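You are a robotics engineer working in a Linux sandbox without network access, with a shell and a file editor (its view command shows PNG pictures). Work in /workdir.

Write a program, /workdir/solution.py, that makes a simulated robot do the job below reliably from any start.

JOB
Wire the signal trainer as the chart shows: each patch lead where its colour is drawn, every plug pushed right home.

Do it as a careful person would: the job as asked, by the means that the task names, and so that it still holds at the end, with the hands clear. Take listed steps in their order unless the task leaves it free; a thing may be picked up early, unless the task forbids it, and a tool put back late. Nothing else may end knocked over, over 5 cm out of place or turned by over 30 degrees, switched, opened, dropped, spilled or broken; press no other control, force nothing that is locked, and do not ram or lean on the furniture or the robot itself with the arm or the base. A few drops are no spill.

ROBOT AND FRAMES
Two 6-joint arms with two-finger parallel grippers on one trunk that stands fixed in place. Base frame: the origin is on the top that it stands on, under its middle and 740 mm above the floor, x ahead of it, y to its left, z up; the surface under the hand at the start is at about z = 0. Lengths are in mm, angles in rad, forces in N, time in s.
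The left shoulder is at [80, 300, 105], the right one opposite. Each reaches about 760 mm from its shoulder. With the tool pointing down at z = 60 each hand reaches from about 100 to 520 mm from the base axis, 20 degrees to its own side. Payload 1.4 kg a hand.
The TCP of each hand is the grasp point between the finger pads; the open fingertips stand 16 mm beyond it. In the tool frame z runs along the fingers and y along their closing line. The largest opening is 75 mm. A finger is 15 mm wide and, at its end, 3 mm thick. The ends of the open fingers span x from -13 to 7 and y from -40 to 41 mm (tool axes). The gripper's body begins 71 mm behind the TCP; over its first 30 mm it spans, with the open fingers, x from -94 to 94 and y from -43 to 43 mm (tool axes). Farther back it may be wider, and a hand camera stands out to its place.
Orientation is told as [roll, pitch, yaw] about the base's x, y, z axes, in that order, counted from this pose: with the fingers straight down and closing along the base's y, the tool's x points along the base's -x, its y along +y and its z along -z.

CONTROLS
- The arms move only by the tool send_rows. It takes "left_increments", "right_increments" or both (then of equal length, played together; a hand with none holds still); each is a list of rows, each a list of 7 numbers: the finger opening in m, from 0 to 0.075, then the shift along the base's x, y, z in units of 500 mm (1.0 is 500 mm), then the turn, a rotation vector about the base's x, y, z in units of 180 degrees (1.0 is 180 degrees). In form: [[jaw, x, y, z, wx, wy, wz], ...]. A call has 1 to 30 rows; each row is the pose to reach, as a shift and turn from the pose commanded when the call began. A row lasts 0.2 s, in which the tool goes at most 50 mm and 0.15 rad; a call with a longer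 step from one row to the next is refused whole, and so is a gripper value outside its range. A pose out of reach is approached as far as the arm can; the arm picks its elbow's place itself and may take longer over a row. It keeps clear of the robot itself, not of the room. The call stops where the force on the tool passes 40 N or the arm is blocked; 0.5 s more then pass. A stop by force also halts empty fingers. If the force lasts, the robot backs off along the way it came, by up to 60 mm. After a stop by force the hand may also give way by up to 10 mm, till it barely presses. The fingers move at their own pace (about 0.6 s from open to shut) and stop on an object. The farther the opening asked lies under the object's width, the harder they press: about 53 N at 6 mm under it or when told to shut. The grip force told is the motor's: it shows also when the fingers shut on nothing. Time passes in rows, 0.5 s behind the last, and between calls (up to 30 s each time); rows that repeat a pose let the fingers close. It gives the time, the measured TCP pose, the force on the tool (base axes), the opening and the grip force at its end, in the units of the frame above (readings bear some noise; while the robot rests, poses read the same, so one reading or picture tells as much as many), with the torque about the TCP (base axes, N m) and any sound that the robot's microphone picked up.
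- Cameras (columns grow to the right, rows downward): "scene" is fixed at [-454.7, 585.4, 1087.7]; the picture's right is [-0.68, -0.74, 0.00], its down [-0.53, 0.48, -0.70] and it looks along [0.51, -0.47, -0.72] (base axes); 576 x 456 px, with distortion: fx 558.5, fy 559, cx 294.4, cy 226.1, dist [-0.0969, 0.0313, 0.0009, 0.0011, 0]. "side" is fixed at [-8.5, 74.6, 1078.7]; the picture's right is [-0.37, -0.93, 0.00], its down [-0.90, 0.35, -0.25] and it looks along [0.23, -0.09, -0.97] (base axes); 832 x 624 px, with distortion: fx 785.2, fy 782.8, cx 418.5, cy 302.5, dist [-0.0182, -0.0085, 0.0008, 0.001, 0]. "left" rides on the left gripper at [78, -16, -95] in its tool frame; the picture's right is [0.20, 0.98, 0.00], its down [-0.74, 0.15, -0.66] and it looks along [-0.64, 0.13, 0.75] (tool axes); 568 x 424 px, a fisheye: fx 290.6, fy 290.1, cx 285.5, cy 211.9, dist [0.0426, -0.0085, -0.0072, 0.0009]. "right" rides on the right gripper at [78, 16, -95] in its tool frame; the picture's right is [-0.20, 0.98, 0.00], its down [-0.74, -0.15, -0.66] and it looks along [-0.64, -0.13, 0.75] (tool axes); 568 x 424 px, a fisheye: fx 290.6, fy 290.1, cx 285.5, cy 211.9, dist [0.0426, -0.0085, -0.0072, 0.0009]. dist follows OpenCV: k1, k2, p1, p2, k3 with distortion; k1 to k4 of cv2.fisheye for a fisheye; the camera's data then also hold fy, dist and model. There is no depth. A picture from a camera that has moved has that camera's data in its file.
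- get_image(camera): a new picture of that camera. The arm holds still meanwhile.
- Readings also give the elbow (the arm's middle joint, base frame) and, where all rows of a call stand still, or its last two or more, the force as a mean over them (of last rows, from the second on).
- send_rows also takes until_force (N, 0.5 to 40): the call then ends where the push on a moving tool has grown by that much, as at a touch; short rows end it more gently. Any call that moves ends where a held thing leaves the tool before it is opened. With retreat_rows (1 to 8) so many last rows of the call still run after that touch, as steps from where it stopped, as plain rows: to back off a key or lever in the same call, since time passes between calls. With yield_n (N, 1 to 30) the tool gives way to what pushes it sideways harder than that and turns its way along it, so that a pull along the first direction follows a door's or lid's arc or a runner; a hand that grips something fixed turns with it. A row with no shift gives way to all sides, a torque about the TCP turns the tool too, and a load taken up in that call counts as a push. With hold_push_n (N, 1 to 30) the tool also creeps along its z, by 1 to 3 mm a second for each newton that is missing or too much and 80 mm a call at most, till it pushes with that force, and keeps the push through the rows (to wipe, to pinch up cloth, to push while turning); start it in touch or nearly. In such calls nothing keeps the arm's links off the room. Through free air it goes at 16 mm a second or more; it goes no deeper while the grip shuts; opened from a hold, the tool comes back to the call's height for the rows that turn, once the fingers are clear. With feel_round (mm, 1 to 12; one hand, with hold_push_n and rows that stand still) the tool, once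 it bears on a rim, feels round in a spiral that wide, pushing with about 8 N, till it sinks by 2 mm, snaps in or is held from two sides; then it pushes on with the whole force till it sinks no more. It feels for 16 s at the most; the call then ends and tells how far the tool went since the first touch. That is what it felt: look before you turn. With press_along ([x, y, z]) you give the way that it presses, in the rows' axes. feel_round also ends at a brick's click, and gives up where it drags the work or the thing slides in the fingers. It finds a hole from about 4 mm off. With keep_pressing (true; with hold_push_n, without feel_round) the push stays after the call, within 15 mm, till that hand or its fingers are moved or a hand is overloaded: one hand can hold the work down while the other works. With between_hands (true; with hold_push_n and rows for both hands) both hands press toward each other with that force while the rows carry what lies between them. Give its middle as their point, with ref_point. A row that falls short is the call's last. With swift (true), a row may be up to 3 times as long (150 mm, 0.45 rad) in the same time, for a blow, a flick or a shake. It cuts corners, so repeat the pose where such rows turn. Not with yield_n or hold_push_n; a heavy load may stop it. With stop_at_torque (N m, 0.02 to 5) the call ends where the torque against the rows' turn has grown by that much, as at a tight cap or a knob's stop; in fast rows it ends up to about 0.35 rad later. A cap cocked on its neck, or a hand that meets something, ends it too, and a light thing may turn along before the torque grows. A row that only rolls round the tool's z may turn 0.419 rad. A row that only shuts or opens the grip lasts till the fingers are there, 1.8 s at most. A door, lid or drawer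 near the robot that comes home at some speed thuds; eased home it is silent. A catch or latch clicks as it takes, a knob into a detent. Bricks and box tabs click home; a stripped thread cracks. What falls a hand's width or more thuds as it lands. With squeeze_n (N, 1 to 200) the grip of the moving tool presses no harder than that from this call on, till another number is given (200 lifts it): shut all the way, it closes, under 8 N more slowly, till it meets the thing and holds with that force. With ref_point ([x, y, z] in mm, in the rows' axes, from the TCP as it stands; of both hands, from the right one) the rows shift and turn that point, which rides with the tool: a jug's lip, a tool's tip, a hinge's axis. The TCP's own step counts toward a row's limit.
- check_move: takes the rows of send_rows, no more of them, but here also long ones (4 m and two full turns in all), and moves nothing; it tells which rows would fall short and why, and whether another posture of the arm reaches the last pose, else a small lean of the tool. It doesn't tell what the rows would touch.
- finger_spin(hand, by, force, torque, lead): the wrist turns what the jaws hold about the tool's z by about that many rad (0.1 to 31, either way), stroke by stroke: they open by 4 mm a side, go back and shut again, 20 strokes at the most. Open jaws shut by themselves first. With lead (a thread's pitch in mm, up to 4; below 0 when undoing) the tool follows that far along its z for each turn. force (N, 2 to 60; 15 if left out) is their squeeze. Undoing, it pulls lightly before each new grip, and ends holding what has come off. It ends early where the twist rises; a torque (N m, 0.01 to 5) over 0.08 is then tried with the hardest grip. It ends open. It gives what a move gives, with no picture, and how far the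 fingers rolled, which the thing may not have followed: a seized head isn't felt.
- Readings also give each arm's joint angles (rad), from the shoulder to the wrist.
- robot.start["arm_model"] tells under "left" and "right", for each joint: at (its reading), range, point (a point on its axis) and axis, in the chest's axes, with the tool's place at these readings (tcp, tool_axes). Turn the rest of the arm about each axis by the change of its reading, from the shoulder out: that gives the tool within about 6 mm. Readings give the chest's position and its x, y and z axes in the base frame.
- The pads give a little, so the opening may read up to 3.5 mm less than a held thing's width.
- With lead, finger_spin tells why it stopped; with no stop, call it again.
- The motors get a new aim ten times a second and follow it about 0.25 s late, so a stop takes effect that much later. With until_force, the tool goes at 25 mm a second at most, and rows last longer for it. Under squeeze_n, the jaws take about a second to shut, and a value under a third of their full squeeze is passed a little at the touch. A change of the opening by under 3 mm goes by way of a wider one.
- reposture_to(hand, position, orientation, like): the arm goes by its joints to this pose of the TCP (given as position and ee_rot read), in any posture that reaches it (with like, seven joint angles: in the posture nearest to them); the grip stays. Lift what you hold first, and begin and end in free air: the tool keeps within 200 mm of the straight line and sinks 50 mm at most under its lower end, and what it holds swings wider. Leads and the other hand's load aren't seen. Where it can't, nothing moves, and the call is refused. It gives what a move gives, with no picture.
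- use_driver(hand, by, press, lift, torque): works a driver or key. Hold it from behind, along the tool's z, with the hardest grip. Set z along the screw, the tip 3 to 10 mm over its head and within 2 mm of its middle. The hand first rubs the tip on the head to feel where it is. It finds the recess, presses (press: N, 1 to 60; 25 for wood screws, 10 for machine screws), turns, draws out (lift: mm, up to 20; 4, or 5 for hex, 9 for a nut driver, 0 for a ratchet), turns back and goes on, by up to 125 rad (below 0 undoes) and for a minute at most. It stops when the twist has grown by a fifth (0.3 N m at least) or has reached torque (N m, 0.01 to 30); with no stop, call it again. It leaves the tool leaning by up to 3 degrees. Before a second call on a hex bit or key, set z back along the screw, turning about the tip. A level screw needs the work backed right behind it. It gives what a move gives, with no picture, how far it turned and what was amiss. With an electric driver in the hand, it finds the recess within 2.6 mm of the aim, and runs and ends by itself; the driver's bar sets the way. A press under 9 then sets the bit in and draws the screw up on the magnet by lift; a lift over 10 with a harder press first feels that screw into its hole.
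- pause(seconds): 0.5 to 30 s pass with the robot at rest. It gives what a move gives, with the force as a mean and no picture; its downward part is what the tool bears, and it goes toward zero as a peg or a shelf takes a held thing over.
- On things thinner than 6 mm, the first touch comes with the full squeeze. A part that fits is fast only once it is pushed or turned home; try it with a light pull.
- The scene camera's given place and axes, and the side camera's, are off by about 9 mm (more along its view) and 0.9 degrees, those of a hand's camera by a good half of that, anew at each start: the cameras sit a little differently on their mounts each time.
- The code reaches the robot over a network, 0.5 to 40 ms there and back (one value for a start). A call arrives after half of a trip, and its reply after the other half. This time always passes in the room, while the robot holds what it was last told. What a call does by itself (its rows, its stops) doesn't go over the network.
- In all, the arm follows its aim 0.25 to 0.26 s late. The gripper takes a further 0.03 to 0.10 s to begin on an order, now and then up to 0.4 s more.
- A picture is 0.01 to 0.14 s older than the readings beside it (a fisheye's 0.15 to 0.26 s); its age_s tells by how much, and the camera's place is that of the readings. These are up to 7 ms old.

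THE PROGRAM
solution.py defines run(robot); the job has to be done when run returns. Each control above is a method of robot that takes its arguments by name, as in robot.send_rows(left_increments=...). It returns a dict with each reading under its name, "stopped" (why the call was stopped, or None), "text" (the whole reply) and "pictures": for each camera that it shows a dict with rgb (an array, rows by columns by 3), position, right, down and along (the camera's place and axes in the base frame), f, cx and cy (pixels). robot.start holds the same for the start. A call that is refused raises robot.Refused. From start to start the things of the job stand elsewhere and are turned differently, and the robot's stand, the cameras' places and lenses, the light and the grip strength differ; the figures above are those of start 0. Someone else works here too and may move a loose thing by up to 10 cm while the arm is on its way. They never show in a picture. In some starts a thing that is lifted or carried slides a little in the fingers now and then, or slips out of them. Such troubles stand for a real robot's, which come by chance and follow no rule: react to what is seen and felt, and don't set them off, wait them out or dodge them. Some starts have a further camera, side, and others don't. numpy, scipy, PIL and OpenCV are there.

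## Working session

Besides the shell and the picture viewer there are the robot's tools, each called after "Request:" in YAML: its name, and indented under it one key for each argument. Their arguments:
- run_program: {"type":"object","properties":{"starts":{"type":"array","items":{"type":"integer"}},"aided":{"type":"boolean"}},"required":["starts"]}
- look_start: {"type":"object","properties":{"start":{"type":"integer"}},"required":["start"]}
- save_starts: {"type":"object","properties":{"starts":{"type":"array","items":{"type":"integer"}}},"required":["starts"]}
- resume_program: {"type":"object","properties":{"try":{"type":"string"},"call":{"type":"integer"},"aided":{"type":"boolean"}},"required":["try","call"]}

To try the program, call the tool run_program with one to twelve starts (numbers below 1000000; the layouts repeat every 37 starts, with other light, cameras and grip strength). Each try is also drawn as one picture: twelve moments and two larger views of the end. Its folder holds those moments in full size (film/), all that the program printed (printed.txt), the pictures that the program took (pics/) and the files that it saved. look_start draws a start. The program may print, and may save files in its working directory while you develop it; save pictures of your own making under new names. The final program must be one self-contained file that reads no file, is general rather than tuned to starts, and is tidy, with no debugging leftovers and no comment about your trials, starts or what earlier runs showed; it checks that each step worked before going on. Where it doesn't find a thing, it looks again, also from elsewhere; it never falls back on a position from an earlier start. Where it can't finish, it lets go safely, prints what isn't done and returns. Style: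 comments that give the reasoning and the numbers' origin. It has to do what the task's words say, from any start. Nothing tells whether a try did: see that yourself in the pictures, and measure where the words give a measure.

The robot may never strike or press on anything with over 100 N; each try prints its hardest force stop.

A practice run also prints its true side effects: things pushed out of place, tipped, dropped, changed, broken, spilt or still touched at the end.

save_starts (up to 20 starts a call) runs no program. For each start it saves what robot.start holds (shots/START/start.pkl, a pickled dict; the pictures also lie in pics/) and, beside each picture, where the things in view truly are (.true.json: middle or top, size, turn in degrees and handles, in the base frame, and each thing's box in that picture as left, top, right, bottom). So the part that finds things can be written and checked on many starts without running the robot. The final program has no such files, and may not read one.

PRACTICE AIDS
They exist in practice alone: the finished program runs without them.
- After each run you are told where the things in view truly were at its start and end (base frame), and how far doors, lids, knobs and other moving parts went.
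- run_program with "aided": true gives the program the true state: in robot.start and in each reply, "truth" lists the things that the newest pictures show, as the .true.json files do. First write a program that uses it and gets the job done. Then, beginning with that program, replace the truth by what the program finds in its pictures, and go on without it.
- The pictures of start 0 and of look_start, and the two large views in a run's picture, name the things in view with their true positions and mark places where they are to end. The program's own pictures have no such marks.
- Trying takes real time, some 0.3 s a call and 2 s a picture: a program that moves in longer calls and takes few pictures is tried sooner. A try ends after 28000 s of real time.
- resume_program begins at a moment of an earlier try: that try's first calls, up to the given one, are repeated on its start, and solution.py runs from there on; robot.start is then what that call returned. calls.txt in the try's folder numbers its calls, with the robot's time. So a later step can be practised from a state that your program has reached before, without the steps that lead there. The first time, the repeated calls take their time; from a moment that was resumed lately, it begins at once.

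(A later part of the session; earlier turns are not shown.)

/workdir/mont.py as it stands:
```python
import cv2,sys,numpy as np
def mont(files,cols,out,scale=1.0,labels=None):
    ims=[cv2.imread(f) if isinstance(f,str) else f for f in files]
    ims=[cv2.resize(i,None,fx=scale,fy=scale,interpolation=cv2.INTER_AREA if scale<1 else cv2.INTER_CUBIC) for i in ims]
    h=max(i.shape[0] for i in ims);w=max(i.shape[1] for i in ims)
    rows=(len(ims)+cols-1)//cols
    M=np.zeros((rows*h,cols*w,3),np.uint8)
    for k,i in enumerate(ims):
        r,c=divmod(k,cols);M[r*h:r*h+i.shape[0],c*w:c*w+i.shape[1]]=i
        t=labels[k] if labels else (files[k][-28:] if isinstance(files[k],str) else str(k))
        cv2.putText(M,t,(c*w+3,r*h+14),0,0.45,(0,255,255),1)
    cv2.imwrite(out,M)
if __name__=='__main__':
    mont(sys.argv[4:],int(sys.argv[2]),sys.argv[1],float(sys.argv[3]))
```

```bash
cd /workdir && cat src/d_plug.py
```

```text
# ---------------------------------------------------------------- seeing plugs

# A plug's frame lies in the middle of its square body, x toward the pin's tip.
HALF_BODY = np.array([13., 6., 6.])
ROUNDING = 1.5
TIP = 30.
# Shares of red, green and blue under white balance, and how far from them a pixel may lie.
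HUES = {'red': ((.66, .18, .16), .36), 'yellow': ((.485, .40, .115), .26),
        'blue': ((.175, .29, .535), .22), 'green': ((.215, .49, .295), .16),
        'white': ((.333, .333, .333), .055), 'black': ((.333, .333, .333), .15)}
BRIGHT, GREYS = ('red', 'yellow', 'blue', 'green'), ('black', 'white')
TABLE_HUE = np.array([.30, .366, .334])


def smooth(image, sigma):
    return cv2.GaussianBlur(image, (0, 0), sigma)


def ramp(x, zero, one):
    return np.clip((x - zero) / (one - zero), 0, 1)


def colour_layers(view, colour):
    """Layers: how well a pixel fits a lead's colour, then its shade and two hue measures."""
    rgb = smooth(view.rgb.astype(np.float32), .6) / view.arm.white.astype(np.float32) + 1.5
    hue, shade = rgb / rgb.sum(-1, keepdims=True), np.log(rgb.mean(-1))
    centre, reach = HUES[colour]
    fits = ramp(norm(hue - centre), reach, .3 * reach)
    if colour in GREYS:
        # Shade is judged against the table nearby, which evens out shadows and exposure.
        table = (norm(hue - TABLE_HUE) < .022)[::4, ::4].astype(np.float32)
        usual = (shade[::4, ::4] * table).sum() / table.sum() if table.sum() > 200 else np.percentile(shade, 85) - .5
        level = (smooth(shade[::4, ::4] * table, 5) + .02 * usual) / (smooth(table, 5) + .02)
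        above = shade - cv2.resize(level, shade.shape[::-1])
        if colour == 'white':
            fits = fits * ramp(above, -.25, .2)
        else:                           # a deep shadow is as dark as the plug, but it is still green
            grey = ramp(hue[..., 1], TABLE_HUE[1], 1 / 3)
            fits = fits * ramp(above, 0, -.4) * ramp(grey - .55 * above, .6, 1.05)
    return np.dstack([fits, shade / .4, (hue[..., 1] - hue[..., 0]) / .066,
                      (hue[..., 1] - hue[..., 2]) / .1]).astype(np.float32)


def all_layers(view):
    return {colour: colour_layers(view, colour) for colour in HUES}


class Clutter:
    """Tells for points of the table or the panel how plainly a lead covers them in all of some views."""

    def __init__(self, bench, views):
        self.bench, self.maps = bench, []
        for view in views:
            fits = np.array([colour_layers(view, colour)[..., 0] for colour in HUES]) * view.sight
            self.maps.append((view, np.dstack([fits.max(0), fits[:4].max(0)])))     # the panel is white and black

    def __call__(self, points):
        floor = self.bench.floor(points)
        points = points * [1, 1, 0] + (floor[..., None] + 6) * UP
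        covered = np.min([ramp(sample(fits, view.project(points)), .3, .7) for view, fits in self.maps], 0)
        return np.where(floor > 0, covered[..., 1], covered[..., 0])


def plug_axes(x):
    """x: middle (3), bearing of the pin, its dip, roll about it."""
    return turn(2, x[..., 3]) @ turn(1, x[..., 4]) @ turn(0, x[..., 5])


def plug_fit(view, layers, middle, axes, blur, shows=lambda points: 1.):
    """(support, length) of the outlines of plugs at many poses: support / length is 1 at best.

    The outline of the body and the sleeve behind it must part the lead's colour from other
    colours; the bare pin must differ from what lies beside it and beyond its tip. Only what
    `shows` past the fingers counts.
    """
    ray = unit(middle - view.t)[:, None]
    edges = inv(axes)
    across = np.cross(ray, edges)
    seen, across = norm(across), unit(across)
    corner = (np.sign(across @ axes) * (1 - np.eye(3)) * (HALF_BODY - ROUNDING)) @ edges + ROUNDING * across
    which = [0] * 5 + [1, 1, 2, 2]
    along = edges[:, which] * np.array([-10, -5, 0, 5, 10, -3.3, 3.3, -3.3, 3.3])[:, None]
    axis, side = edges[:, :1], across[:, :1]
    along = np.concatenate([along, axis * np.array([-16., -19.5, -25.])[:, None]], 1)
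    rim = np.concatenate([corner[:, which], side * np.array([3.7, 2.8, 1.8])[:, None]], 1)
    out = across[:, which + [0] * 3]
    depth = np.minimum(blur, np.r_[[9.] * 9, 3.7, 2.8, 1.8])[:, None]
    points = middle[:, None] + np.array([[along + s * (rim + d * out) for s in (1, -1)] for d in (-depth, blur)])
    inside, outside = sample(layers, view.project(points))[..., 0]
    weight = seen[:, which + [0] * 3] * np.r_[[5.] * 9, 3, 3, 3] * shows(points[0]) * np.ones_like(inside)
    support, length = ((inside - outside) * weight).sum((0, 2)), weight.sum((0, 2))

    onward = np.cross(side, ray)
    pin = axis * np.array([19., 22.5, 26., TIP - 1])[:, None]
    pin[:, 3:] -= onward * (blur - .6)
    beyond = axis * (TIP - 1) + onward * (blur + 1)
    points = np.concatenate([pin - .7 * side, pin + .7 * side, pin - (2.5 + blur) * side,
                             pin + (2.5 + blur) * side, beyond], 1)
    f = sample(layers, view.project(middle[:, None] + points))[..., 1:]
    f, beyond = f[:, :16].reshape(-1, 4, 4, 3), f[:, 16]

    def differs(a, b):
        return np.tanh(norm(a - b))
    stands_out = (np.minimum(differs(f[:, :2], f[:, 2:3]), differs(f[:, :2], f[:, 3:])).mean(1)
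                  * ramp(norm(f[:, :2, :, 1:]).mean(1), 2., 1.))
    ends = np.minimum(differs(beyond, f[:, 2, 3]), differs(beyond, f[:, 3, 3]))
    # Seen from behind, the body hides the pin's root, or all of it.
    clear = (np.array([19., 22.5, 26., TIP - 1]) - HALF_BODY[0]) * seen[:, :1] - 6 * (ray * axis).sum(-1)
    weight = np.array([6., 6., 6., 12.]) * ramp(clear, 0, 1.5) * shows(middle[:, None] + pin)
    return support + (stands_out * weight).sum(1) - ends * weight[:, 3], length + weight.sum(1)


def reversed_by(view, layers, middle, axis):
    """0 to 1: how much more plainly a cable runs on from the plug's tip than from its rear."""
    ray = unit(middle - view.t)
    side = unit(np.cross(ray, axis))
    angle = np.arange(-60, 61, 10)[:, None, None] * DEG
    along, across = (np.cos(a) * np.cross(side, ray) + np.sin(a) * side for a in (angle, angle + np.pi / 2))
    line = TIP * axis + along * np.array([4., 8, 12, 16])[:, None]
    on, left, right = (sample(layers, view.project(middle + np.array([line + d * across, -line - d * across])))[..., 0]
                       for d in (0, 4, -4))
    tip, rear = (on - np.maximum(left, right)).mean(-1).max(-1)
    return np.clip(tip - rear, 0, 1)


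def optimise(score, x, spread, rounds=14, size=240):
    """Cross-entropy search; score(population, blur) is asked with ever sharper outlines."""
    random = np.random.default_rng(0)
    shape = np.diag(spread)
    for blur in np.geomspace(2.5, .7, rounds):
        population = x + random.standard_normal((size, len(x))) @ shape
        best = population[np.argsort(-score(population, blur))[:size // 8]]
        cov = .7 * (best - x).T @ (best - x) / len(best) + .3 * shape.T @ shape
        x, shape = best.mean(0), np.linalg.cholesky(cov + 1e-12 * np.eye(len(x))).T
    return x


def resting_height(x):
    """Height of a plug's middle over the surface on which its body or its pin rests."""
    down = plug_axes(x)[..., 2, :]
    return np.maximum(abs(down) @ (HALF_BODY - ROUNDING) + ROUNDING, 2 - (TIP - 1) * down[..., 0])


def fit_plug(sights, x, floor, freedom):
    """Refines a plug's pose x in (view, layers) pairs; returns it and its worst fit in them.

    With `freedom` near 0 the plug lies flat at the height `floor`; at 1 its cable may have
    tipped it up, rolled it or lifted it off.
    """
    def fits(population, blur):
        return np.array([plug_fit(v, layers, population[:, :3], plug_axes(population), blur)
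                         for v, layers in sights])

    def score(population, blur):
        support, length = np.swapaxes(fits(population, blur), 0, 1)
        lifted = population[:, 2] - floor - resting_height(population)
        return ((support - .3 * length).sum(0) - 4 * np.log1p((lifted / 2) ** 2) - 3 * np.minimum(lifted + 2, 0) ** 2
                - 2 * ((population[:, 4:] / freedom / [.3, .45]) ** 2).sum(1))
    best = optimise(score, x, [2.5, 2.5, 1 + 2 * freedom, .2, .2 * freedom, .3 * freedom], rounds=16)
    support, length = fits(best[None], 1.5)[..., 0].T
    backward = np.mean([reversed_by(*sight, best[:3], plug_axes(best)[:, 0]) for sight in sights])
    return best, (support / length).min() - .35 * backward


def plug_candidates(view, layers, middles):
    """The few poses, at these middles and of any heading, that best fit a flat plug."""
    i, angle = combos(np.arange(len(middles)), np.arange(24) * np.pi / 12)
    poses = np.c_[middles[i], angle, np.zeros((len(i), 2))]
    fits = np.concatenate([np.divide(*plug_fit(view, layers, part[:, :3], plug_axes(part), 2.5))
                           for part in np.array_split(poses, len(poses) // 4000 + 1)])
    chosen = []
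    while len(chosen) < 8 and fits.max() > .25:
        chosen.append(poses[fits.argmax()])
        fits[(norm(poses[:, :3] - chosen[-1][:3]) < 14) & (np.cos(angle - chosen[-1][3]) > 0)] = 0
    return chosen


# How far a plug may stand proud of its socket (mm), and how it may be turned in it.
RISES, TWISTS = np.arange(-1, 7.1, .25), np.arange(0, 90, 5) * DEG
COLLAR_HEIGHT = 1.3
PROUD = 1.4                         # a plug that is home measures up to 1 mm, one on a cable 1.8 to 3.5


def seat_fit(view, layers, socket, colour):
    """How plainly a plug's lower edge shows over the socket's collar, for each twist and rise.

    The view is told in the trainer's frame, with the layers of all colours. Whatever its colour,
    the collar is darker than the plug, in whose shadow it lies. From 28 to 55 degrees above the
    panel, this tells the rise to 0.5 mm; other views count for nothing.
    """
    others = [layers[c][..., 0] for c in BRIGHT if c != colour and c[0] != COLLARS[socket]]
    layers = np.dstack([layers[colour][..., :2], (1 - np.max(others, 0)) * view.sight])
    ray = unit(SOCKETS[socket] - view.t)
    face = (TWISTS[:, None] + np.arange(4) * np.pi / 2)[:, None, :, None]
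    out, along = heading(face), heading(face + np.pi / 2)
    below = unit(np.cross(along, ray))
    below *= np.sign((below * (out - UP)).sum(-1, keepdims=True))
    edge = (SOCKETS[socket] + (6 - ROUNDING) * out + np.linspace(-3.6, 3.6, 7)[:, None] * along + ROUNDING * below
            + (COLLAR_HEIGHT + ROUNDING + RISES)[:, None, None, None] * UP)
    below = below * max(.6, 1.2 * norm(SOCKETS[socket] - view.t) / view.focal[0])
    body, inside, outside = (sample(layers, view.project(p)) for p in (edge + 4 * UP, edge - below, edge + below))
    weight = ramp(-out @ unit(ray * [1, 1, 0]), .3, 1) * body[..., 0] * outside[..., 2]
    telling = ramp(abs(np.arcsin(-ray[2]) - 41 * DEG), 18 * DEG, 12 * DEG) * (norm(SOCKETS[socket] - view.t) < 280)
    return (np.tanh(np.maximum(inside - outside, 0)[..., 1]) * weight).mean(-1).sum(-1) * telling


def foot_cables(view, layers, socket, colour):
    """Whether a cable shows, and whether it would, for each bright colour and point round a plug's foot.

    An arch may cross such a point in one view, but only a cable that lies there does so in all.
    """
    ring = SOCKETS[socket] + 8.5 * heading(np.arange(24) * np.pi / 12) + 2.5 * UP
    along = np.arange(-10, 50, 1.5)[:, None]
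    line = ring + along[..., None] * unit(view.t - ring) - SOCKETS[socket]
    in_plug = (norm(line[..., :2]) < np.where(line[..., 2] < 30, 8.3, 4)) & (line[..., 2] > -.5) & (line[..., 2] < 40)
    hidden, backed = (in_plug & (along > 0)).any(0), (in_plug & (along <= 0)).any(0)
    uv = view.project(ring)
    covers = np.array([ramp(sample(layers[c], uv)[..., 0], .15, .6) for c in BRIGHT])
    alike = np.array([[c == colour or c[0] == COLLARS[socket]] for c in BRIGHT])
    telling = (~hidden & ~(backed & alike) & ((covers.max(0) < .5) | (covers > .5))
               & (sample(view.sight, uv) > 0) & (norm(view.t - SOCKETS[socket]) < 300))
    return np.array([covers * telling, telling])


def standing(view, layers, socket):
    """How plainly a plug stands in a socket: over 0.7 in a free view, under 0.5 if the socket is bare."""
    points = SOCKETS[socket] + np.array([[0, 2, 4], [16, 20, 24]])[..., None, None] * UP + 3 * heading(np.arange(6) * np.pi / 3)
    return sample(layers, view.project(points))[..., 0].mean((1, 2)).min()


def seat_of(fit, twist):
    """(plainness, twist, rise) of the best fit; a plug seldom turns from the twist it was left at."""
    fit = fit * (.7 + .3 * np.cos(4 * (TWISTS - twist)))[:, None]
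    i, j = np.unravel_index(fit.argmax(), fit.shape)
    return fit[i, j], TWISTS[i], RISES[j]
```

```bash
cd /workdir && sed -n 638,672p src/h_job.py; cat src/g_setup.py | sed -n 1,330p
```

```text
        arm = plan.arm
        self.tried[colour].append(plug.pose[:3])
        self.take(arm, plug, grasp)
        arm.tether = plan.tether
        for _ in range(3):
            smooth_swing = self.pivot(arm, plan.slant)
            plain = self.inspect(arm, np.array([3, .7, 3, 7 * DEG]), trust=10. * smooth_swing)[1] > 15
            if (upright(arm.held) and (plain or smooth_swing)
                    and self.bench.insertions(arm, plan.socket, arm.held[3:], middle=arm.held[:3])):
                break
        else:
            raise Setback('the plug did not turn upright')
        arm.grip(0., squeeze_n=200)
        self.insert(arm, plan.socket)
        self.failures[colour], self.tried[colour] = 0, []
        self.tangled.discard(colour)

    # ------------------------------------------------------------ checking and mending

    def examine(self, sockets):
        """Looks at {socket: colour} from several sides and notes which have their plug.

        Returns those whose plugs stand proud. A squeezed cable lifts a plug by as little as 1 mm,
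        which only tells together with that cable being seen at its foot.
        """
        bench, views = self.bench, []
        shown, rises, aimed = collections.defaultdict(list), collections.defaultdict(list), collections.Counter()
        cables = dict.fromkeys(sockets, np.zeros((2, len(BRIGHT), 1)))

        def touched(i):
            """For each colour, the chance that its cable lies at the plug: 0.78 by one view, 0.89 by three."""
            return ((cables[i][0] + .4) / (cables[i][1] + .8)).max(1)

        def doubtful(i):
            sure = len(rises[i]) > 2 or len(rises[i]) == 2 and max(rises[i]) <= PROUD


# ---------------------------------------------------------------- getting to know the place

class Setback(Exception):
    """A step did not work; the job goes on with a new look."""


class Lost(Setback):
    """A loose plug cannot be seen, or not be reached."""


class Workplace:
    """The arms, what they know of the bench, and their ways through free air."""
    LEG = 80.                           # mm between checks for a cable that has caught the hand

    def __init__(self, robot):
        self.robot = robot
        self.arms = [Arm(robot, hand) for hand in ('left', 'right')]
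        self.bench = Bench(self.arms)
        self.workers = []               # arms that reach the trainer
        self.active = None
        self.wiring = {}                # colour: its two sockets
        self.edges = []                 # the table's, in the trainer's frame
        self.recent = collections.deque(maxlen=10)      # the latest views
        self.shaken = False             # whether the trainer may have been moved

    def look(self, arm):
        view = arm.look()
        view.sight = open_sight(view)
        self.recent.append(view)
        DBG.look(self, view)  #DBG
        return view

    def lifted(self, arm, q, height):
        """Motor angles from q straight up to `height`."""
        p, R = arm.place(q)
        return np.vstack([q, arm.reach(vec(p[0], p[1], np.arange(height, p[2] + 2, -20)[::-1]), R)])

    def way(self, arm, goal, lowest):
        """Motor angles up, across and down to `goal`, on the lowest way that is clear.

        The joints swing the hand out toward the chart and the wrist swings it toward the cameras'
        pole, so the way across may have to be bowed: toward the arm's base or away from the pole.
        """
        heights, ways = (0, 110, 140, 170, 210), []
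        line = np.linspace(arm.pose[0], arm.place(goal)[0], 12)
        if norm(line[-1] - line[0]) > 50 and self.bench.floor(line).any():
            # The empty hand goes over the cables' arches; a held lead would drag its other end along.
            heights = (165, 210, 135) if self.bench.seated and arm.jaw else (135, 170, 210)
        for height, bow in sorted(itertools.product(heights, (0, -40, 45, -80, 90, -140)),
                                  key=lambda way: heights.index(way[0]) + abs(way[1]) / 50):
            up, down = (self.lifted(arm, q, max(height, lowest)) for q in (arm.q, goal))
            across = np.linspace(up[-1], down[-1], 25)[1:-1]
            if bow:
                (p, R), swell = arm.place(across), np.sin(np.arange(1, 24) * np.pi / 24) ** .6
                across = arm.reach(p + bow * swell[:, None] * heading(bearing(p - arm.kin.base * (bow < 0))), R)
            path = np.vstack([up[-1], across, down[::-1]])      # straight up is always the way out
            room = self.bench.room(arm, path, max(arm.jaw, 12), 0., arm.held)
            spare = (room - np.minimum(12, np.linspace(room[0], room[-1], len(room)) - 3)).min()
            if arm.tether:
                spare = min(spare, arm.tether.along(np.vstack([up, path]))[2].min() / 3 - 3)
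            ways.append((spare, np.vstack([up[1:], across[2::3] if bow else across[:0], down[::-1]])))
            if spare >= 0:
                DBG.say('travel', arm.hand, 'way', height, bow, 'to', self.bench.local(arm.place(goal)[0]))  #DBG
                return ways[-1][1]
        spare, path = max(ways, key=lambda way: way[0])
        DBG.say('travel', arm.hand, 'spare', round(spare), 'to', self.bench.local(arm.place(goal)[0]))  #DBG
        if spare < -10:
            raise Setback('no clear way for the %s arm' % arm.hand)
        return path

    def advance(self, arm, path, hold=1):
        """Follows a path leg by leg; returns the number of legs left undone.

        A cable that catches the hand bends the soft wrist long before the force stops the arm,
        and before the trainer slides. The hand then goes back along that leg.
        """
        path = np.vstack([arm.q, path])
        steps = norm(np.diff(arm.kin.forward(path)[0], axis=0)) + 40 * norm(np.diff(path[:, 3:], axis=0))
        length = np.r_[0, np.cumsum(steps + 1e-6)]
        legs = int(length[-1] / self.LEG) + 1 if self.bench.seated or not arm.jaw else 1
        for left in range(legs, 0, -1):
            begin, end = length[-1] * (1 - np.array([left, left - 1]) / legs)
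            marks = np.r_[begin, length[(length > begin + 3) & (length < end - 3)], end]
            leg = np.array([np.interp(marks, length, q) for q in path.T]).T
            stopped = arm.follow(leg[1:], hold=hold * (left == 1), touching=left > 1)
            if stopped and 'held thing' in stopped and arm.width > 9.5:     # the plug only settled in the grip
                stopped = arm.follow(leg[-1:], hold=hold)
            if stopped or arm.held_back(.06 if left > 1 else .12):
                DBG.snag(self, arm, left, legs)  #DBG
                arm.follow(leg[max(norm(leg - arm.q).argmin() - 1, 0)::-1])
                self.shaken = True
                return left
        return 0

    def unhook(self, arm, attempt):
        """Tries to shed a cable that has caught the empty hand.

        Nearer to the panel the cable is slack. There the hand rises upright, or dips its camera
        and backs away, or spins one way or the other.
        """
        p, R = arm.pose
        spot, side, arm.jaw = (p + self.bench.world(MIDDLE)) * [.5, .5, 0], bearing(R[:, 0]), 40.
        back, height, tilt = np.array([[(0, 150, 0), (0, 260, 0)], [(0, 170, -55), (90, 170, -55)],
                                       [(0, 190, 0)] * 2, [(0, 190, 0)] * 2][attempt]).T
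        path = arm.reach(spot - back[:, None] * heading(side) + height[:, None] * UP, tool_axes(side, tilt * DEG))
        path[:, 5] = arm.q[5] + wrap(path[:, 5] - arm.q[5]) + np.array([0, (0, 0, 2.6, -2.6)[attempt]])
        path = arm.kin.limited(path)
        DBG.say('== UNHOOK', attempt)  #DBG
        with contextlib.suppress(Setback):
            if not self.advance(arm, self.way(arm, path[0], 0)) and self.bench.room(arm, np.linspace(*path, 9), 40).min() > 0:
                self.advance(arm, path[1:])

    def travel(self, arm, goal, lowest=0., hold=1):
        """Takes an arm to the motor angles `goal`, with the other one out of its way."""
        if self.active not in (None, arm):
            self.park(self.active)
        self.active, jaw = arm, arm.jaw
        for attempt in range(5):
            left = self.advance(arm, self.way(arm, goal, lowest), hold)
            if not left:
                return
            if left == 1 or not jaw or attempt == 4:    # something is in the way, or a held lead is caught
                raise Setback('the %s arm was held up on its way' % arm.hand)
            self.unhook(arm, attempt)
            arm.jaw = jaw

    def park(self, arm):
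        """Folds an arm back over its own side of the table."""
        self.active = arm
        for yaw, lean in ((.15, -.45), (.6, -.3), (.15, -.2)):
            with contextlib.suppress(Setback):
                self.travel(arm, np.array([yaw * np.sign(arm.kin.base[1]), lean, 1.85, 1.15, np.pi / 2, 0]), 170)
                self.active = None
                return
        raise Setback('the %s arm does not come clear' % arm.hand)

    def look_at(self, arm, target, distances=(190, 230), lowest=120., unlike=(), near=None, **options):
        """A picture of the target from a direction unlike that of the given views, in a posture
        near the given one; None if it is out of reach."""
        q, cost = self.bench.viewpoints(arm, target, distances, lowest, **options)
        p, R = arm.place(q)
        cost += .15 * norm(q - arm.q) if near is None else .6 * norm(q - near)
        for view in unlike:
            cost += 3 * ramp(norm(unit(p + R @ arm.mount.t - target) - unit(view.t - target)), .55, 0)
        for i in np.argsort(cost)[:3]:
            with contextlib.suppress(Setback):
                if cost[i] < np.inf:
                    self.travel(arm, q[i], lowest, hold=2)
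                    return self.look(arm)
        return None

    # ------------------------------------------------------------ trainer and arms

    def place_trainer(self, x, y, yaw):
        """The table's edges were seen from the trainer, so they get better with its place."""
        bench = self.bench
        bench.t, bench.yaw = vec(x, y, 0), yaw
        bench.edges = [(bench.R @ normal, offset + bench.t @ bench.R @ normal) for normal, offset in self.edges]

    def find_trainer(self, pictures):
        """Roughly, from the pictures of the fixed cameras."""
        views = [View(picture) for picture in pictures]
        fits = [search_panel(view, (120, 640, -760, 560), 2., np.arange(-40, 41, 1.5) * DEG) for view in views]
        if max(fits)[0] < 4.5:          # of 14 sockets; clutter reaches about 3
            raise Setback('the trainer was not found')
        self.edges = find_edges([view.within(vec(x, y, 0), turn(2, yaw))
                                 for view, (score, x, y, yaw) in zip(views, fits) if score > 4.5])
        self.place_trainer(*max(fits)[1:])

    def locate_trainer(self):
        """Looks whether the trainer still stands where it did; two views must agree that it does not."""
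        bench, views = self.bench, []
        arm = self.active if self.active in self.workers else self.workers[-1]
        places, arm.jaw = [np.r_[bench.world(MIDDLE)[:2], bench.yaw]], SHUT
        for _ in range(4):
            view = self.look_at(arm, bench.world(MIDDLE), (230, 270), 165, unlike=views)
            views += [view] if view else []
            placed = view and self.print.register(self.print.search(view.within(bench.t, bench.R)))
            if placed:
                R = view.R @ placed.R.T
                place = np.r_[(view.t + R @ (MIDDLE - placed.t))[:2], bearing(R[:, 0])]
                # The calibration is good to about 2 mm and 0.5 degrees.
                agree = [i for i, other in enumerate(places) if norm((place - other) / [4, 4, 1.3 * DEG]) < 1]
                DBG.say('trainer', (place - places[0]) / [1, 1, DEG], agree)  #DBG
                if agree and agree[0]:
                    x, y, bench.yaw = (place + places[agree[0]]) / 2
                    bench.t = (vec(x, y, 0) - bench.R @ MIDDLE) * [1, 1, 0]
                if agree:
                    break
                places.append(place)
        self.shaken = False

    def calibrate(self, sightings):
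        """Fits the arms' errors and the trainer's place to the sockets seen in many views."""
        bench, n = self.bench, len(SPREAD)
        arms = [arm for arm in self.arms if any(view.arm is arm for view, _ in sightings)]
        data = []
        for arm in arms:
            views, found = zip(*[s for s in sightings if s[0].arm is arm])
            data.append((np.array([v.q for v in views]), np.array([v.lag for v in views]),
                         np.repeat(np.arange(len(views)), [len(f) for f in found]),
                         SOCKETS[[i for f in found for i in f]], np.array([uv for f in found for uv in f.values()])))

        def misfits(x):
            for k, (arm, (q, lag, index, sockets, pixels)) in enumerate(zip(arms, data)):
                errors = USUAL + SPREAD * x[3 + n * k:][:n]
                (p, R), (t, M) = arm.place(q, lag, errors), arm.camera(errors)
                points = sockets @ turn(2, x[2]).T + vec(x[0], x[1], 0)
                yield arm.mount.lens(apply(inv(R @ M)[index], points - (p + R @ t)[index])) - pixels
        x = np.concatenate([bench.t[:2], [bench.yaw]] + [(arm.errors - USUAL) / SPREAD for arm in arms])
        # The sockets of one view share its error, so each counts as if it were 2 px uncertain.
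        x = least_squares(lambda x: np.r_[np.vstack(list(misfits(x))).ravel() / 2, x[3:]], x,
                          x_scale=np.r_[10, 10, .03, np.ones(len(x) - 3)]).x
        self.place_trainer(*x[:3])
        for k, arm in enumerate(arms):
            arm.errors = USUAL + SPREAD * x[3 + n * k:][:n]
        return np.concatenate([np.sqrt(np.bincount(d[2], norm(e) ** 2) / np.bincount(d[2]))
                               for d, e in zip(data, misfits(x))])

    def refreshed(self, view):
        """A view placed anew by the latest calibration."""
        placed = view.arm.view(view.picture, view.q, view.lag)
        placed.sight, placed.width = view.sight, view.width
        return placed

    def tour(self):
        """Looks at the panel from postures as unlike as possible; returns the views."""
        bench, sightings, views = self.bench, [], []
        self.workers = [arm for arm in self.arms if norm(bench.world(CASE.mean(0)) - arm.kin.base) < 560]
        for arm in sorted(self.workers, key=lambda arm: norm(bench.t - arm.kin.base)):
            visited, good, arm.jaw = [], 0, SHUT
            while good < 10 and len(visited) < 18:
                # The first view keeps well away, as the trainer's place may be 40 mm off until then.
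                options = [bench.viewpoints(arm, bench.world(vec(x, y, TOP)), (170, 210, 250), 120 if good > 2 else 165)
                           for x in (-70, -20) for y in (-60, 0, 60)]
                q, cost = (np.concatenate(part) for part in zip(*options))
                if visited:
                    cost -= 5 * norm((q[:, None] - visited) * [1.5, 1, 1, 1, 1.3, .6]).min(1) * min(1, .3 + .25 * good)
                if cost.min() == np.inf:
                    break
                visited.append(q[cost.argmin()])
                try:
                    self.travel(arm, visited[-1], 140, hold=2)
                except Setback:
                    continue
                views.append(self.look(arm))
                found = find_collars(views[-1].within(bench.t, bench.R), 40 if good > 2 else 110)
                DBG.say('tour', arm.hand, len(found))  #DBG
                if len(found) >= 6:
                    good += 1
                    sightings.append((views[-1], found))
                    errors = self.calibrate(sightings)
            if good < 6:
                self.workers.remove(arm)
        if not self.workers:
            raise Setback('the hand cameras did not get to see the panel')
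        if np.median(errors) > 2 or errors.max() > 6:   # px; a sound fit leaves under 1
            raise Setback('the trainer did not stay in its place')
        DBG.say('calibrated', errors, bench.t, bench.yaw / DEG, [a.errors * np.r_[[1e3] * 18, 1, 1, 1, [1e3] * 5] for a in self.workers])  #DBG
        placed = [resect(self.refreshed(view).within(bench.t, bench.R), SOCKETS[list(found)],
                         np.array(list(found.values())), .7, 4., .015) for view, found in sightings]
        for arm in self.workers:
            arm.white = panel_white([view for view in placed if view.arm is arm])
        self.print = Print(placed)
        return [self.refreshed(view) for view in views]

    def study_chart(self):
        """Looks at the chart from several sides, until two views place it and it is plain to read."""
        bench, views, sights = self.bench, [], []
        for attempt in range(10):
            target = bench.world(vec(190, (0, 60, -60)[attempt % 3], CHART_MIDDLE - 15))
            arm = self.active if self.active in self.workers and attempt < 5 else self.workers[attempt % len(self.workers)]
            view = self.look_at(arm, target, (260, 300, 340), 150, unlike=views, tilts=(-75, -60, -45))
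            if view:
                views.append(view)
                pose, contrast = find_chart(bench, view)
                DBG.say('chart', contrast)  #DBG
                if contrast > .38:      # a true fit gives 0.4 to 0.6
                    sights.append((pose, view))
            wiring = read_chart(sights) if len(sights) > (attempt < 5) else None
            if wiring:
                self.wiring, bench.chart = wiring, chart_foot(sights)
                DBG.say('chart', bench.local(bench.chart[0]), (bench.chart[1] - bench.yaw) / DEG, self.wiring)  #DBG
                return
        raise Setback('the chart could not be read')

    def prepare(self):
        """Finds the trainer, calibrates the arms on it and reads the chart; returns the views of the panel.

        If that fails, the arms are folded back, as they may hide the trainer, and all is done anew.
        """
        pictures = {k: v for k, v in self.robot.start['pictures'].items() if k in ('scene', 'side')}
        self.bench.t = vec(900, 0, 0)   # out of the way until it is found
        for attempt in range(3):
            try:
                self.find_trainer(pictures.values())
                views = self.tour()
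                self.study_chart()
                return views
            except Setback as setback:
                DBG.say('SETBACK', setback)  #DBG
                if attempt == 2:
                    raise
            for arm in self.arms:
                arm.errors = USUAL.copy()
                with contextlib.suppress(Setback):
                    self.park(arm)
            pictures = {k: self.robot.get_image(camera=k)['pictures'][k] for k in pictures}
```

```bash
cd /workdir && cat dev.py; cat t81.py t82.py
```

```text
import glob,pickle,os,json,time
for _f in sorted(glob.glob('/workdir/src/*.py')): exec(compile(open(_f).read(),_f,'exec'))
np.set_printoptions(precision=1,suppress=True,linewidth=170)
from mont import mont
class Fake:
    def __init__(s,start): s.start=start
def draw_box(im,view,m,A,k=1,o=(0,0),col=(255,0,255)):
    P=lambda p:tuple(np.round(((view.project(m+A@np.array(p,float))-o+.5)*k-.5)*16).astype(int).tolist())
    for a in(-1,1):
        for b in(-1,1):
            for p,q in(((-13,6*a,6*b),(13,6*a,6*b)),((13*a,-6,6*b),(13*a,6,6*b)),((13*a,6*b,-6),(13*a,6*b,6))): cv2.line(im,P(p),P(q),col,1,cv2.LINE_AA,4)
    cv2.circle(im,P((TIP,0,0)),24,col,-1,cv2.LINE_AA,4)
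def crop(view,uv,k=3,r=45):
    o=np.round(uv).astype(int)-r; im=cv2.warpAffine(view.rgb,np.array([[1.,0,-o[0]],[0,1,-o[1]]]),(2*r,2*r)); return cv2.resize(im,None,fx=k,fy=k,interpolation=cv2.INTER_CUBIC),o
def crop_box(view,m,A,k=3,r=45):
    im,o=crop(view,view.project(m+A[:,0]*6),k,r); draw_box(im,view,m,A,k,o); return im[...,::-1]
class Counted:
    """counts calls so that checkpoints can be resumed"""
    def __init__(s,robot,n=0): s._r=robot; s.n=n; s.start=robot.start; s.Refused=robot.Refused; s.truth=None; s.t=0
    def __getattr__(s,k):
        f=getattr(s._r,k)
        def g(**kw):
            s.n+=1; t0=time.time(); r=f(**kw); DBG.spent[int(k=='get_image')]+=time.time()-t0
            if 'truth' in r and r['truth']: s.truth=r['truth']
            s.t=r.get('time',s.t)
            if r.get('stopped'): DBG.say('   STOP',r['stopped'][:80])
            for key in r:
                if 'sound' in key or 'heard' in key or 'reach' in key: DBG.say('   ',key,str(r[key])[:90])
            return r
        return g
def slim(v):
    w=copy.copy(v); w.picture=None; w.hand=v.arm.hand; w.white=v.arm.white; w.cam=v.arm.camera(); w.arm=None; w.sight=None; w.rgb=cv2.imencode('.png',v.rgb)[1]; return w
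def unslim(w):
    v=copy.copy(w); v.rgb=cv2.imdecode(w.rgb,1)
    class A: white=w.white; camera=staticmethod(lambda:w.cam)
    v.arm=A; v.sight=open_sight(v); return v
class DBG:
    robot=None; read=[]; gauge={}; spent=np.zeros(2); t0=time.time()
    @staticmethod
    def begin(robot): DBG.robot=Counted(robot); return DBG.robot
    @staticmethod
    def say(*a):
        if DBG.robot: print(f'[{DBG.robot.n}]',*[round(float(x),2) if isinstance(x,(float,np.floating)) else x for x in a],file=open('log.txt','a'),flush=True)
    @staticmethod
    def record(*a):
        if DBG.robot: pickle.dump((DBG.robot.n,)+a,open('data.pkl','ab'))
    @staticmethod
    def look(W,v):
        v.call=DBG.robot.n; v.truth=DBG.robot.truth; DBG.record('view',slim(v),W.bench.t,W.bench.yaw,W.bench.chart,dict(W.bench.seated))
    @staticmethod
    def check(W,tag):
        if W.robot.t>CAP or open('log.txt').read().count('] BUG')>2 or W.robot.t>600 and not W.bench.seated: DBG.say('== CAP',len(W.bench.seated)); raise Cap()
        r=W.robot; W.robot=None; keep=W.recent; W.recent=collections.deque(maxlen=10)
        for a in W.arms: a.robot=None
        import gzip
        pickle.dump((W,r.n),gzip.open(f'ck_{r.n}.pkl','wb',1)); DBG.say('CHECKPOINT',tag,'t',r.t,'wall',time.time()-DBG.t0,'moves,pics',DBG.spent,'cpu',time.process_time()); W.robot=r; W.recent=keep
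        for a in W.arms: a.robot=r
    @staticmethod
    def load(robot,f):
        import gzip
        W,n=pickle.load(gzip.open(f,'rb')); DBG.robot=W.robot=Counted(robot,n)
        for a in W.arms: a.robot=W.robot
        return upgrade(W)
    @staticmethod
    def plug(colour,near):
        T=[t for t in DBG.robot.truth or [] if t['name']==colour+' banana plug']
        if T: t=min(T,key=lambda t:norm(near-t['centre'])); return np.array(t['centre']),t['tilt'],t['yaw']
    @staticmethod
    def plugs(W,view,colour,found):
        if not DBG.robot or view.t is None: return
        fresh=getattr(view,'call',-1)==DBG.robot.n
        if fresh: DBG.say('plugs',colour,*[show(W,f) for f in found if f[0]>.35])
        for i,(q,x,sure,*_) in enumerate(found):
            q=[q]
            if fresh and q[0]>.4: cv2.imwrite(f'close_{DBG.robot.n:03d}_{i}.png',crop_box(view,x[:3],plug_axes(x),2,55))
            t=DBG.plug(colour,x[:3]) if fresh and q[0]>.75 else None
            if t and norm(t[0]-x[:3])<30: DBG.gauge[view.arm.hand]=(x[:3]+4.5*plug_axes(x)[:,0]-t[0])*[1,1,0]
    @staticmethod
    def snap(W,arm):
        arm.send([arm.q+arm.lag],touching=True,hold=0) if 0 else None
        v=W.look(arm); DBG.say('snap')
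    @staticmethod
    def box(view,pose,tag):
        if DBG.robot: cv2.imwrite(f'{tag}_{DBG.robot.n:03d}.png',crop_box(view,pose[:3],plug_axes(pose),2,55))
    @staticmethod
    def outside(W):
        for k in ('side','scene'):
            if k in W.robot.start['pictures']: W.robot.get_image(camera=k)
        DBG.say('outside')
    @staticmethod
    def trial(W):
        if int(W.bench.t[1])%2: return
        def show():
            arm=W.active; arm.jaw=SHUT; W.look_at(arm,W.bench.world(vec(-40,50,TOP)),(250,280),185,tilts=(-15,0,15)); DBG.say('trial view')
        show(); W.attempt('yellow',W.wring,'yellow'); show()
    shots=0
    @staticmethod
    def snag(W,arm,left,legs):
        DBG.say('== SNAG',left,legs,arm.stopped or '',((abs(arm.aim-arm.q)-PLAY)*1e3).round(),'tcp',W.bench.local(arm.pose[0]).round(),'F',arm.force)
        if DBG.shots<8: DBG.shots+=1; DBG.outside(W)
    @staticmethod
    def setback(W,e):
        if not isinstance(e,Setback): DBG.say('BUG',traceback.format_exc()[-900:])
        DBG.say('SETBACK',e); DBG.outside(W)
    @staticmethod
    def stuck(W,arm,mouth):
        v=W.look(arm); t=DBG.plug(W.colour,mouth); DBG.say('STUCK',t and (t[0][2],t[1]))
        cv2.imwrite(f'stuck_{DBG.robot.n:03d}.png',crop(v,v.project(mouth+8*UP),2,60)[0][...,::-1])
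    @staticmethod
    def grip(W,arm):
        v=W.look(arm); T=true_grip(arm,W.colour,arm.held[3]); F=lambda g:'%s %.0f'%(g[:3],g[3]/DEG)
        DBG.say('taken',F(arm.held),*(['truth',F(T)] if T is not None else [])); DBG.record('taken',W.colour,arm.held,T)
    @staticmethod
    def held(W,arm,view,colour,before,lens,sc):
        g=arm.held; T=true_grip(arm,colour,g[3])
        F=lambda g:'%s %.0f'%(g[:3],g[3]/DEG)
        DBG.say('held',F(before),'->',F(g),'sc %.0f far %.0f@%.0f'%sc,'w',arm.width,*(['truth',F(T)] if T is not None else []))
        DBG.record('held',colour,before,g,T)
        cv2.imwrite(f'held_{DBG.robot.n:03d}.png',crop_box(lens,*held_plug(g),2,55))
    @staticmethod
    def sight(W,view,loc,socket,mouth):
        arm=view.arm; t,M=arm.camera(); R=loc.R@M.T; p=loc.t-R@t; tip=p+R@(PAD if arm.held is None else held_tip(arm.held))
        DBG.say('sight',socket,'tip-hole',tip-SOCKETS[socket],'mouth-kin',mouth-W.bench.world(SOCKETS[socket]))
    @staticmethod
    def home(W,arm,colour,socket):
        if not DBG.robot.truth: return
        v=W.look(arm); loc=W.print.register(v.within(W.bench.t,W.bench.R))
        if loc is None: DBG.say('home: no print'); return
        t,M=arm.camera(); R=loc.R@M.T; p=loc.t-R@t; u=-UP@R; m=(SOCKETS[socket]+13*UP-p)@R; g=np.r_[m,np.arctan2(u[0],u[2])]
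        DBG.say('HOME grip',m,round(g[3]/DEG),'side',round(u[1]/DEG),'tip err',held_tip(arm.held)-m-TIP*u)
        DBG.record('home',colour,g)
        cv2.imwrite(f'home_{DBG.robot.n:03d}.png',crop_box(v.at(t,M),*held_plug(g),2,55))
def true_grip(arm,colour,near=0.):
    p,R=arm.pose; t=DBG.plug(colour,p); G=DBG.gauge.get(arm.hand)
    if t is None or G is None or norm(t[0]+G-p)>50: return None
    s=np.arange(-120,120,.25)*DEG; u=vec(np.sin(s),0,np.cos(s))@R.T; e=abs(np.degrees(np.arccos(-u[:,2]))-t[1])+.02*abs(s-near)/DEG
    i=e.argmin(); m=(t[0]+G-4.5*u[i]-p)@R
    return np.r_[m,s[i]]
def records(run):
    f=open(run+'/data.pkl','rb'); out=[]
    while True:
        try: out.append(pickle.load(f))
        except EOFError: return out
def show(W,f):
    q,x,sure,*_=f; return 'q%.2f%s %s %.0f'%(q,'!'*bool(sure),W.bench.local(x[:3]).round().astype(int),wrap(x[3]-W.bench.yaw)/DEG)+(' d%.0f r%.0f'%tuple(x[4:]/DEG) if abs(x[4:]).max()>.08 else '')
def load_ck(f):
    import gzip
    W=pickle.load(gzip.open(f,'rb'))[0]
    for a in W.arms: a.tether=None
    return upgrade(W)
Sighting.__new__.__defaults__=(0.,None)
Plan.__new__=staticmethod(lambda c,*a:tuple.__new__(c,a[:7]))

CAP=2500
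class Cap(BaseException): pass
_run=run
def run(robot):
    try: _run(robot)
    except Cap: pass
import traceback
def _guard(f):
    def g(self,*a):
        try: return f(self,*a)
        except (Setback,LookupError,ValueError): raise
        except Exception:
            DBG.say('BUG',traceback.format_exc()[-900:]); raise Setback('bug')
    return g
for _n in ('connect','rehang','reseat','examine','locate_trainer','wring','unblock'): setattr(Job,_n,_guard(getattr(Job,_n)))
def upgrade(W):
    b=W.bench
    if not hasattr(W,'tried'):
        W.tried=collections.defaultdict(list); W.tangled=set(); W.proud=None; W.taken=None; W.recent=collections.deque(maxlen=10); W.shaken=False
        b.twists={}; W.edges=[(vec(e[0],e[1],0),e[2]) for e in b.edges]; W.place_trainer(*b.t[:2],b.yaw)
        for a in W.arms: a.kin.range[2,0]=.6
    if not hasattr(W,'wrung'): W.wrung={c:[0.] for c in HUES}; W.crossed={}; W.blocked=set()
    if not hasattr(W,'checked'): W.checked=set(); W.mended=collections.Counter()
    if isinstance(W.print.marks,np.ndarray):
        P=W.print; Q=Print.__new__(Print); Q.plan=lambda v:np.ma.array(P.ink); Print.__init__(Q,[0]); del Q.plan; W.print=Q
    return W
from dev import *
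import sys
D=[]
for run in ('041','042','043','044','045'):
  for d in glob.glob(f'runs/{run}_start*'):
    try: R=records(d)
    except Exception as e: continue
    V={r[0]:r[2] for r in R if r[1]=='view'}; H=[]
    for r in R:
        if r[1]=='taken': H=[]
        if r[1]=='held': H.append(r)
        if r[1]=='home' and H:
            if r[2] in GREYS and r[0]-H[-1][0]<22:
                D.append((d[5:],H[-1][0],r[2],V[H[-1][0]],H[-1][3],H[-1][4],r[3],len(H)))
            H=[]
pickle.dump(D,open('v/whites.pkl','wb')); print(len(D),collections.Counter((x[0][:3],x[2]) for x in D))
from dev import *
D=[x for x in pickle.load(open('v/whites.pkl','rb')) if x[2]=='white'][-60:]
ims=[];L=[]
for d,n,c,w,b,g,T,k in D:
    v=unslim(w); lens=v.at(*v.arm.camera()); m,A=held_plug(T); im,o=crop(lens,lens.project(m+A[:,0]*12),2,42)
    cv2.circle(im,tuple(np.round((lens.project(held_tip(T))-o+.5)*2-.5).astype(int).tolist()),1,(255,0,255),-1)
    ims.append(im[...,::-1].copy()); L.append(d[:3]+d[9:]+':%d'%n)
mont(ims,10,'v/a.png',1,labels=L)
```

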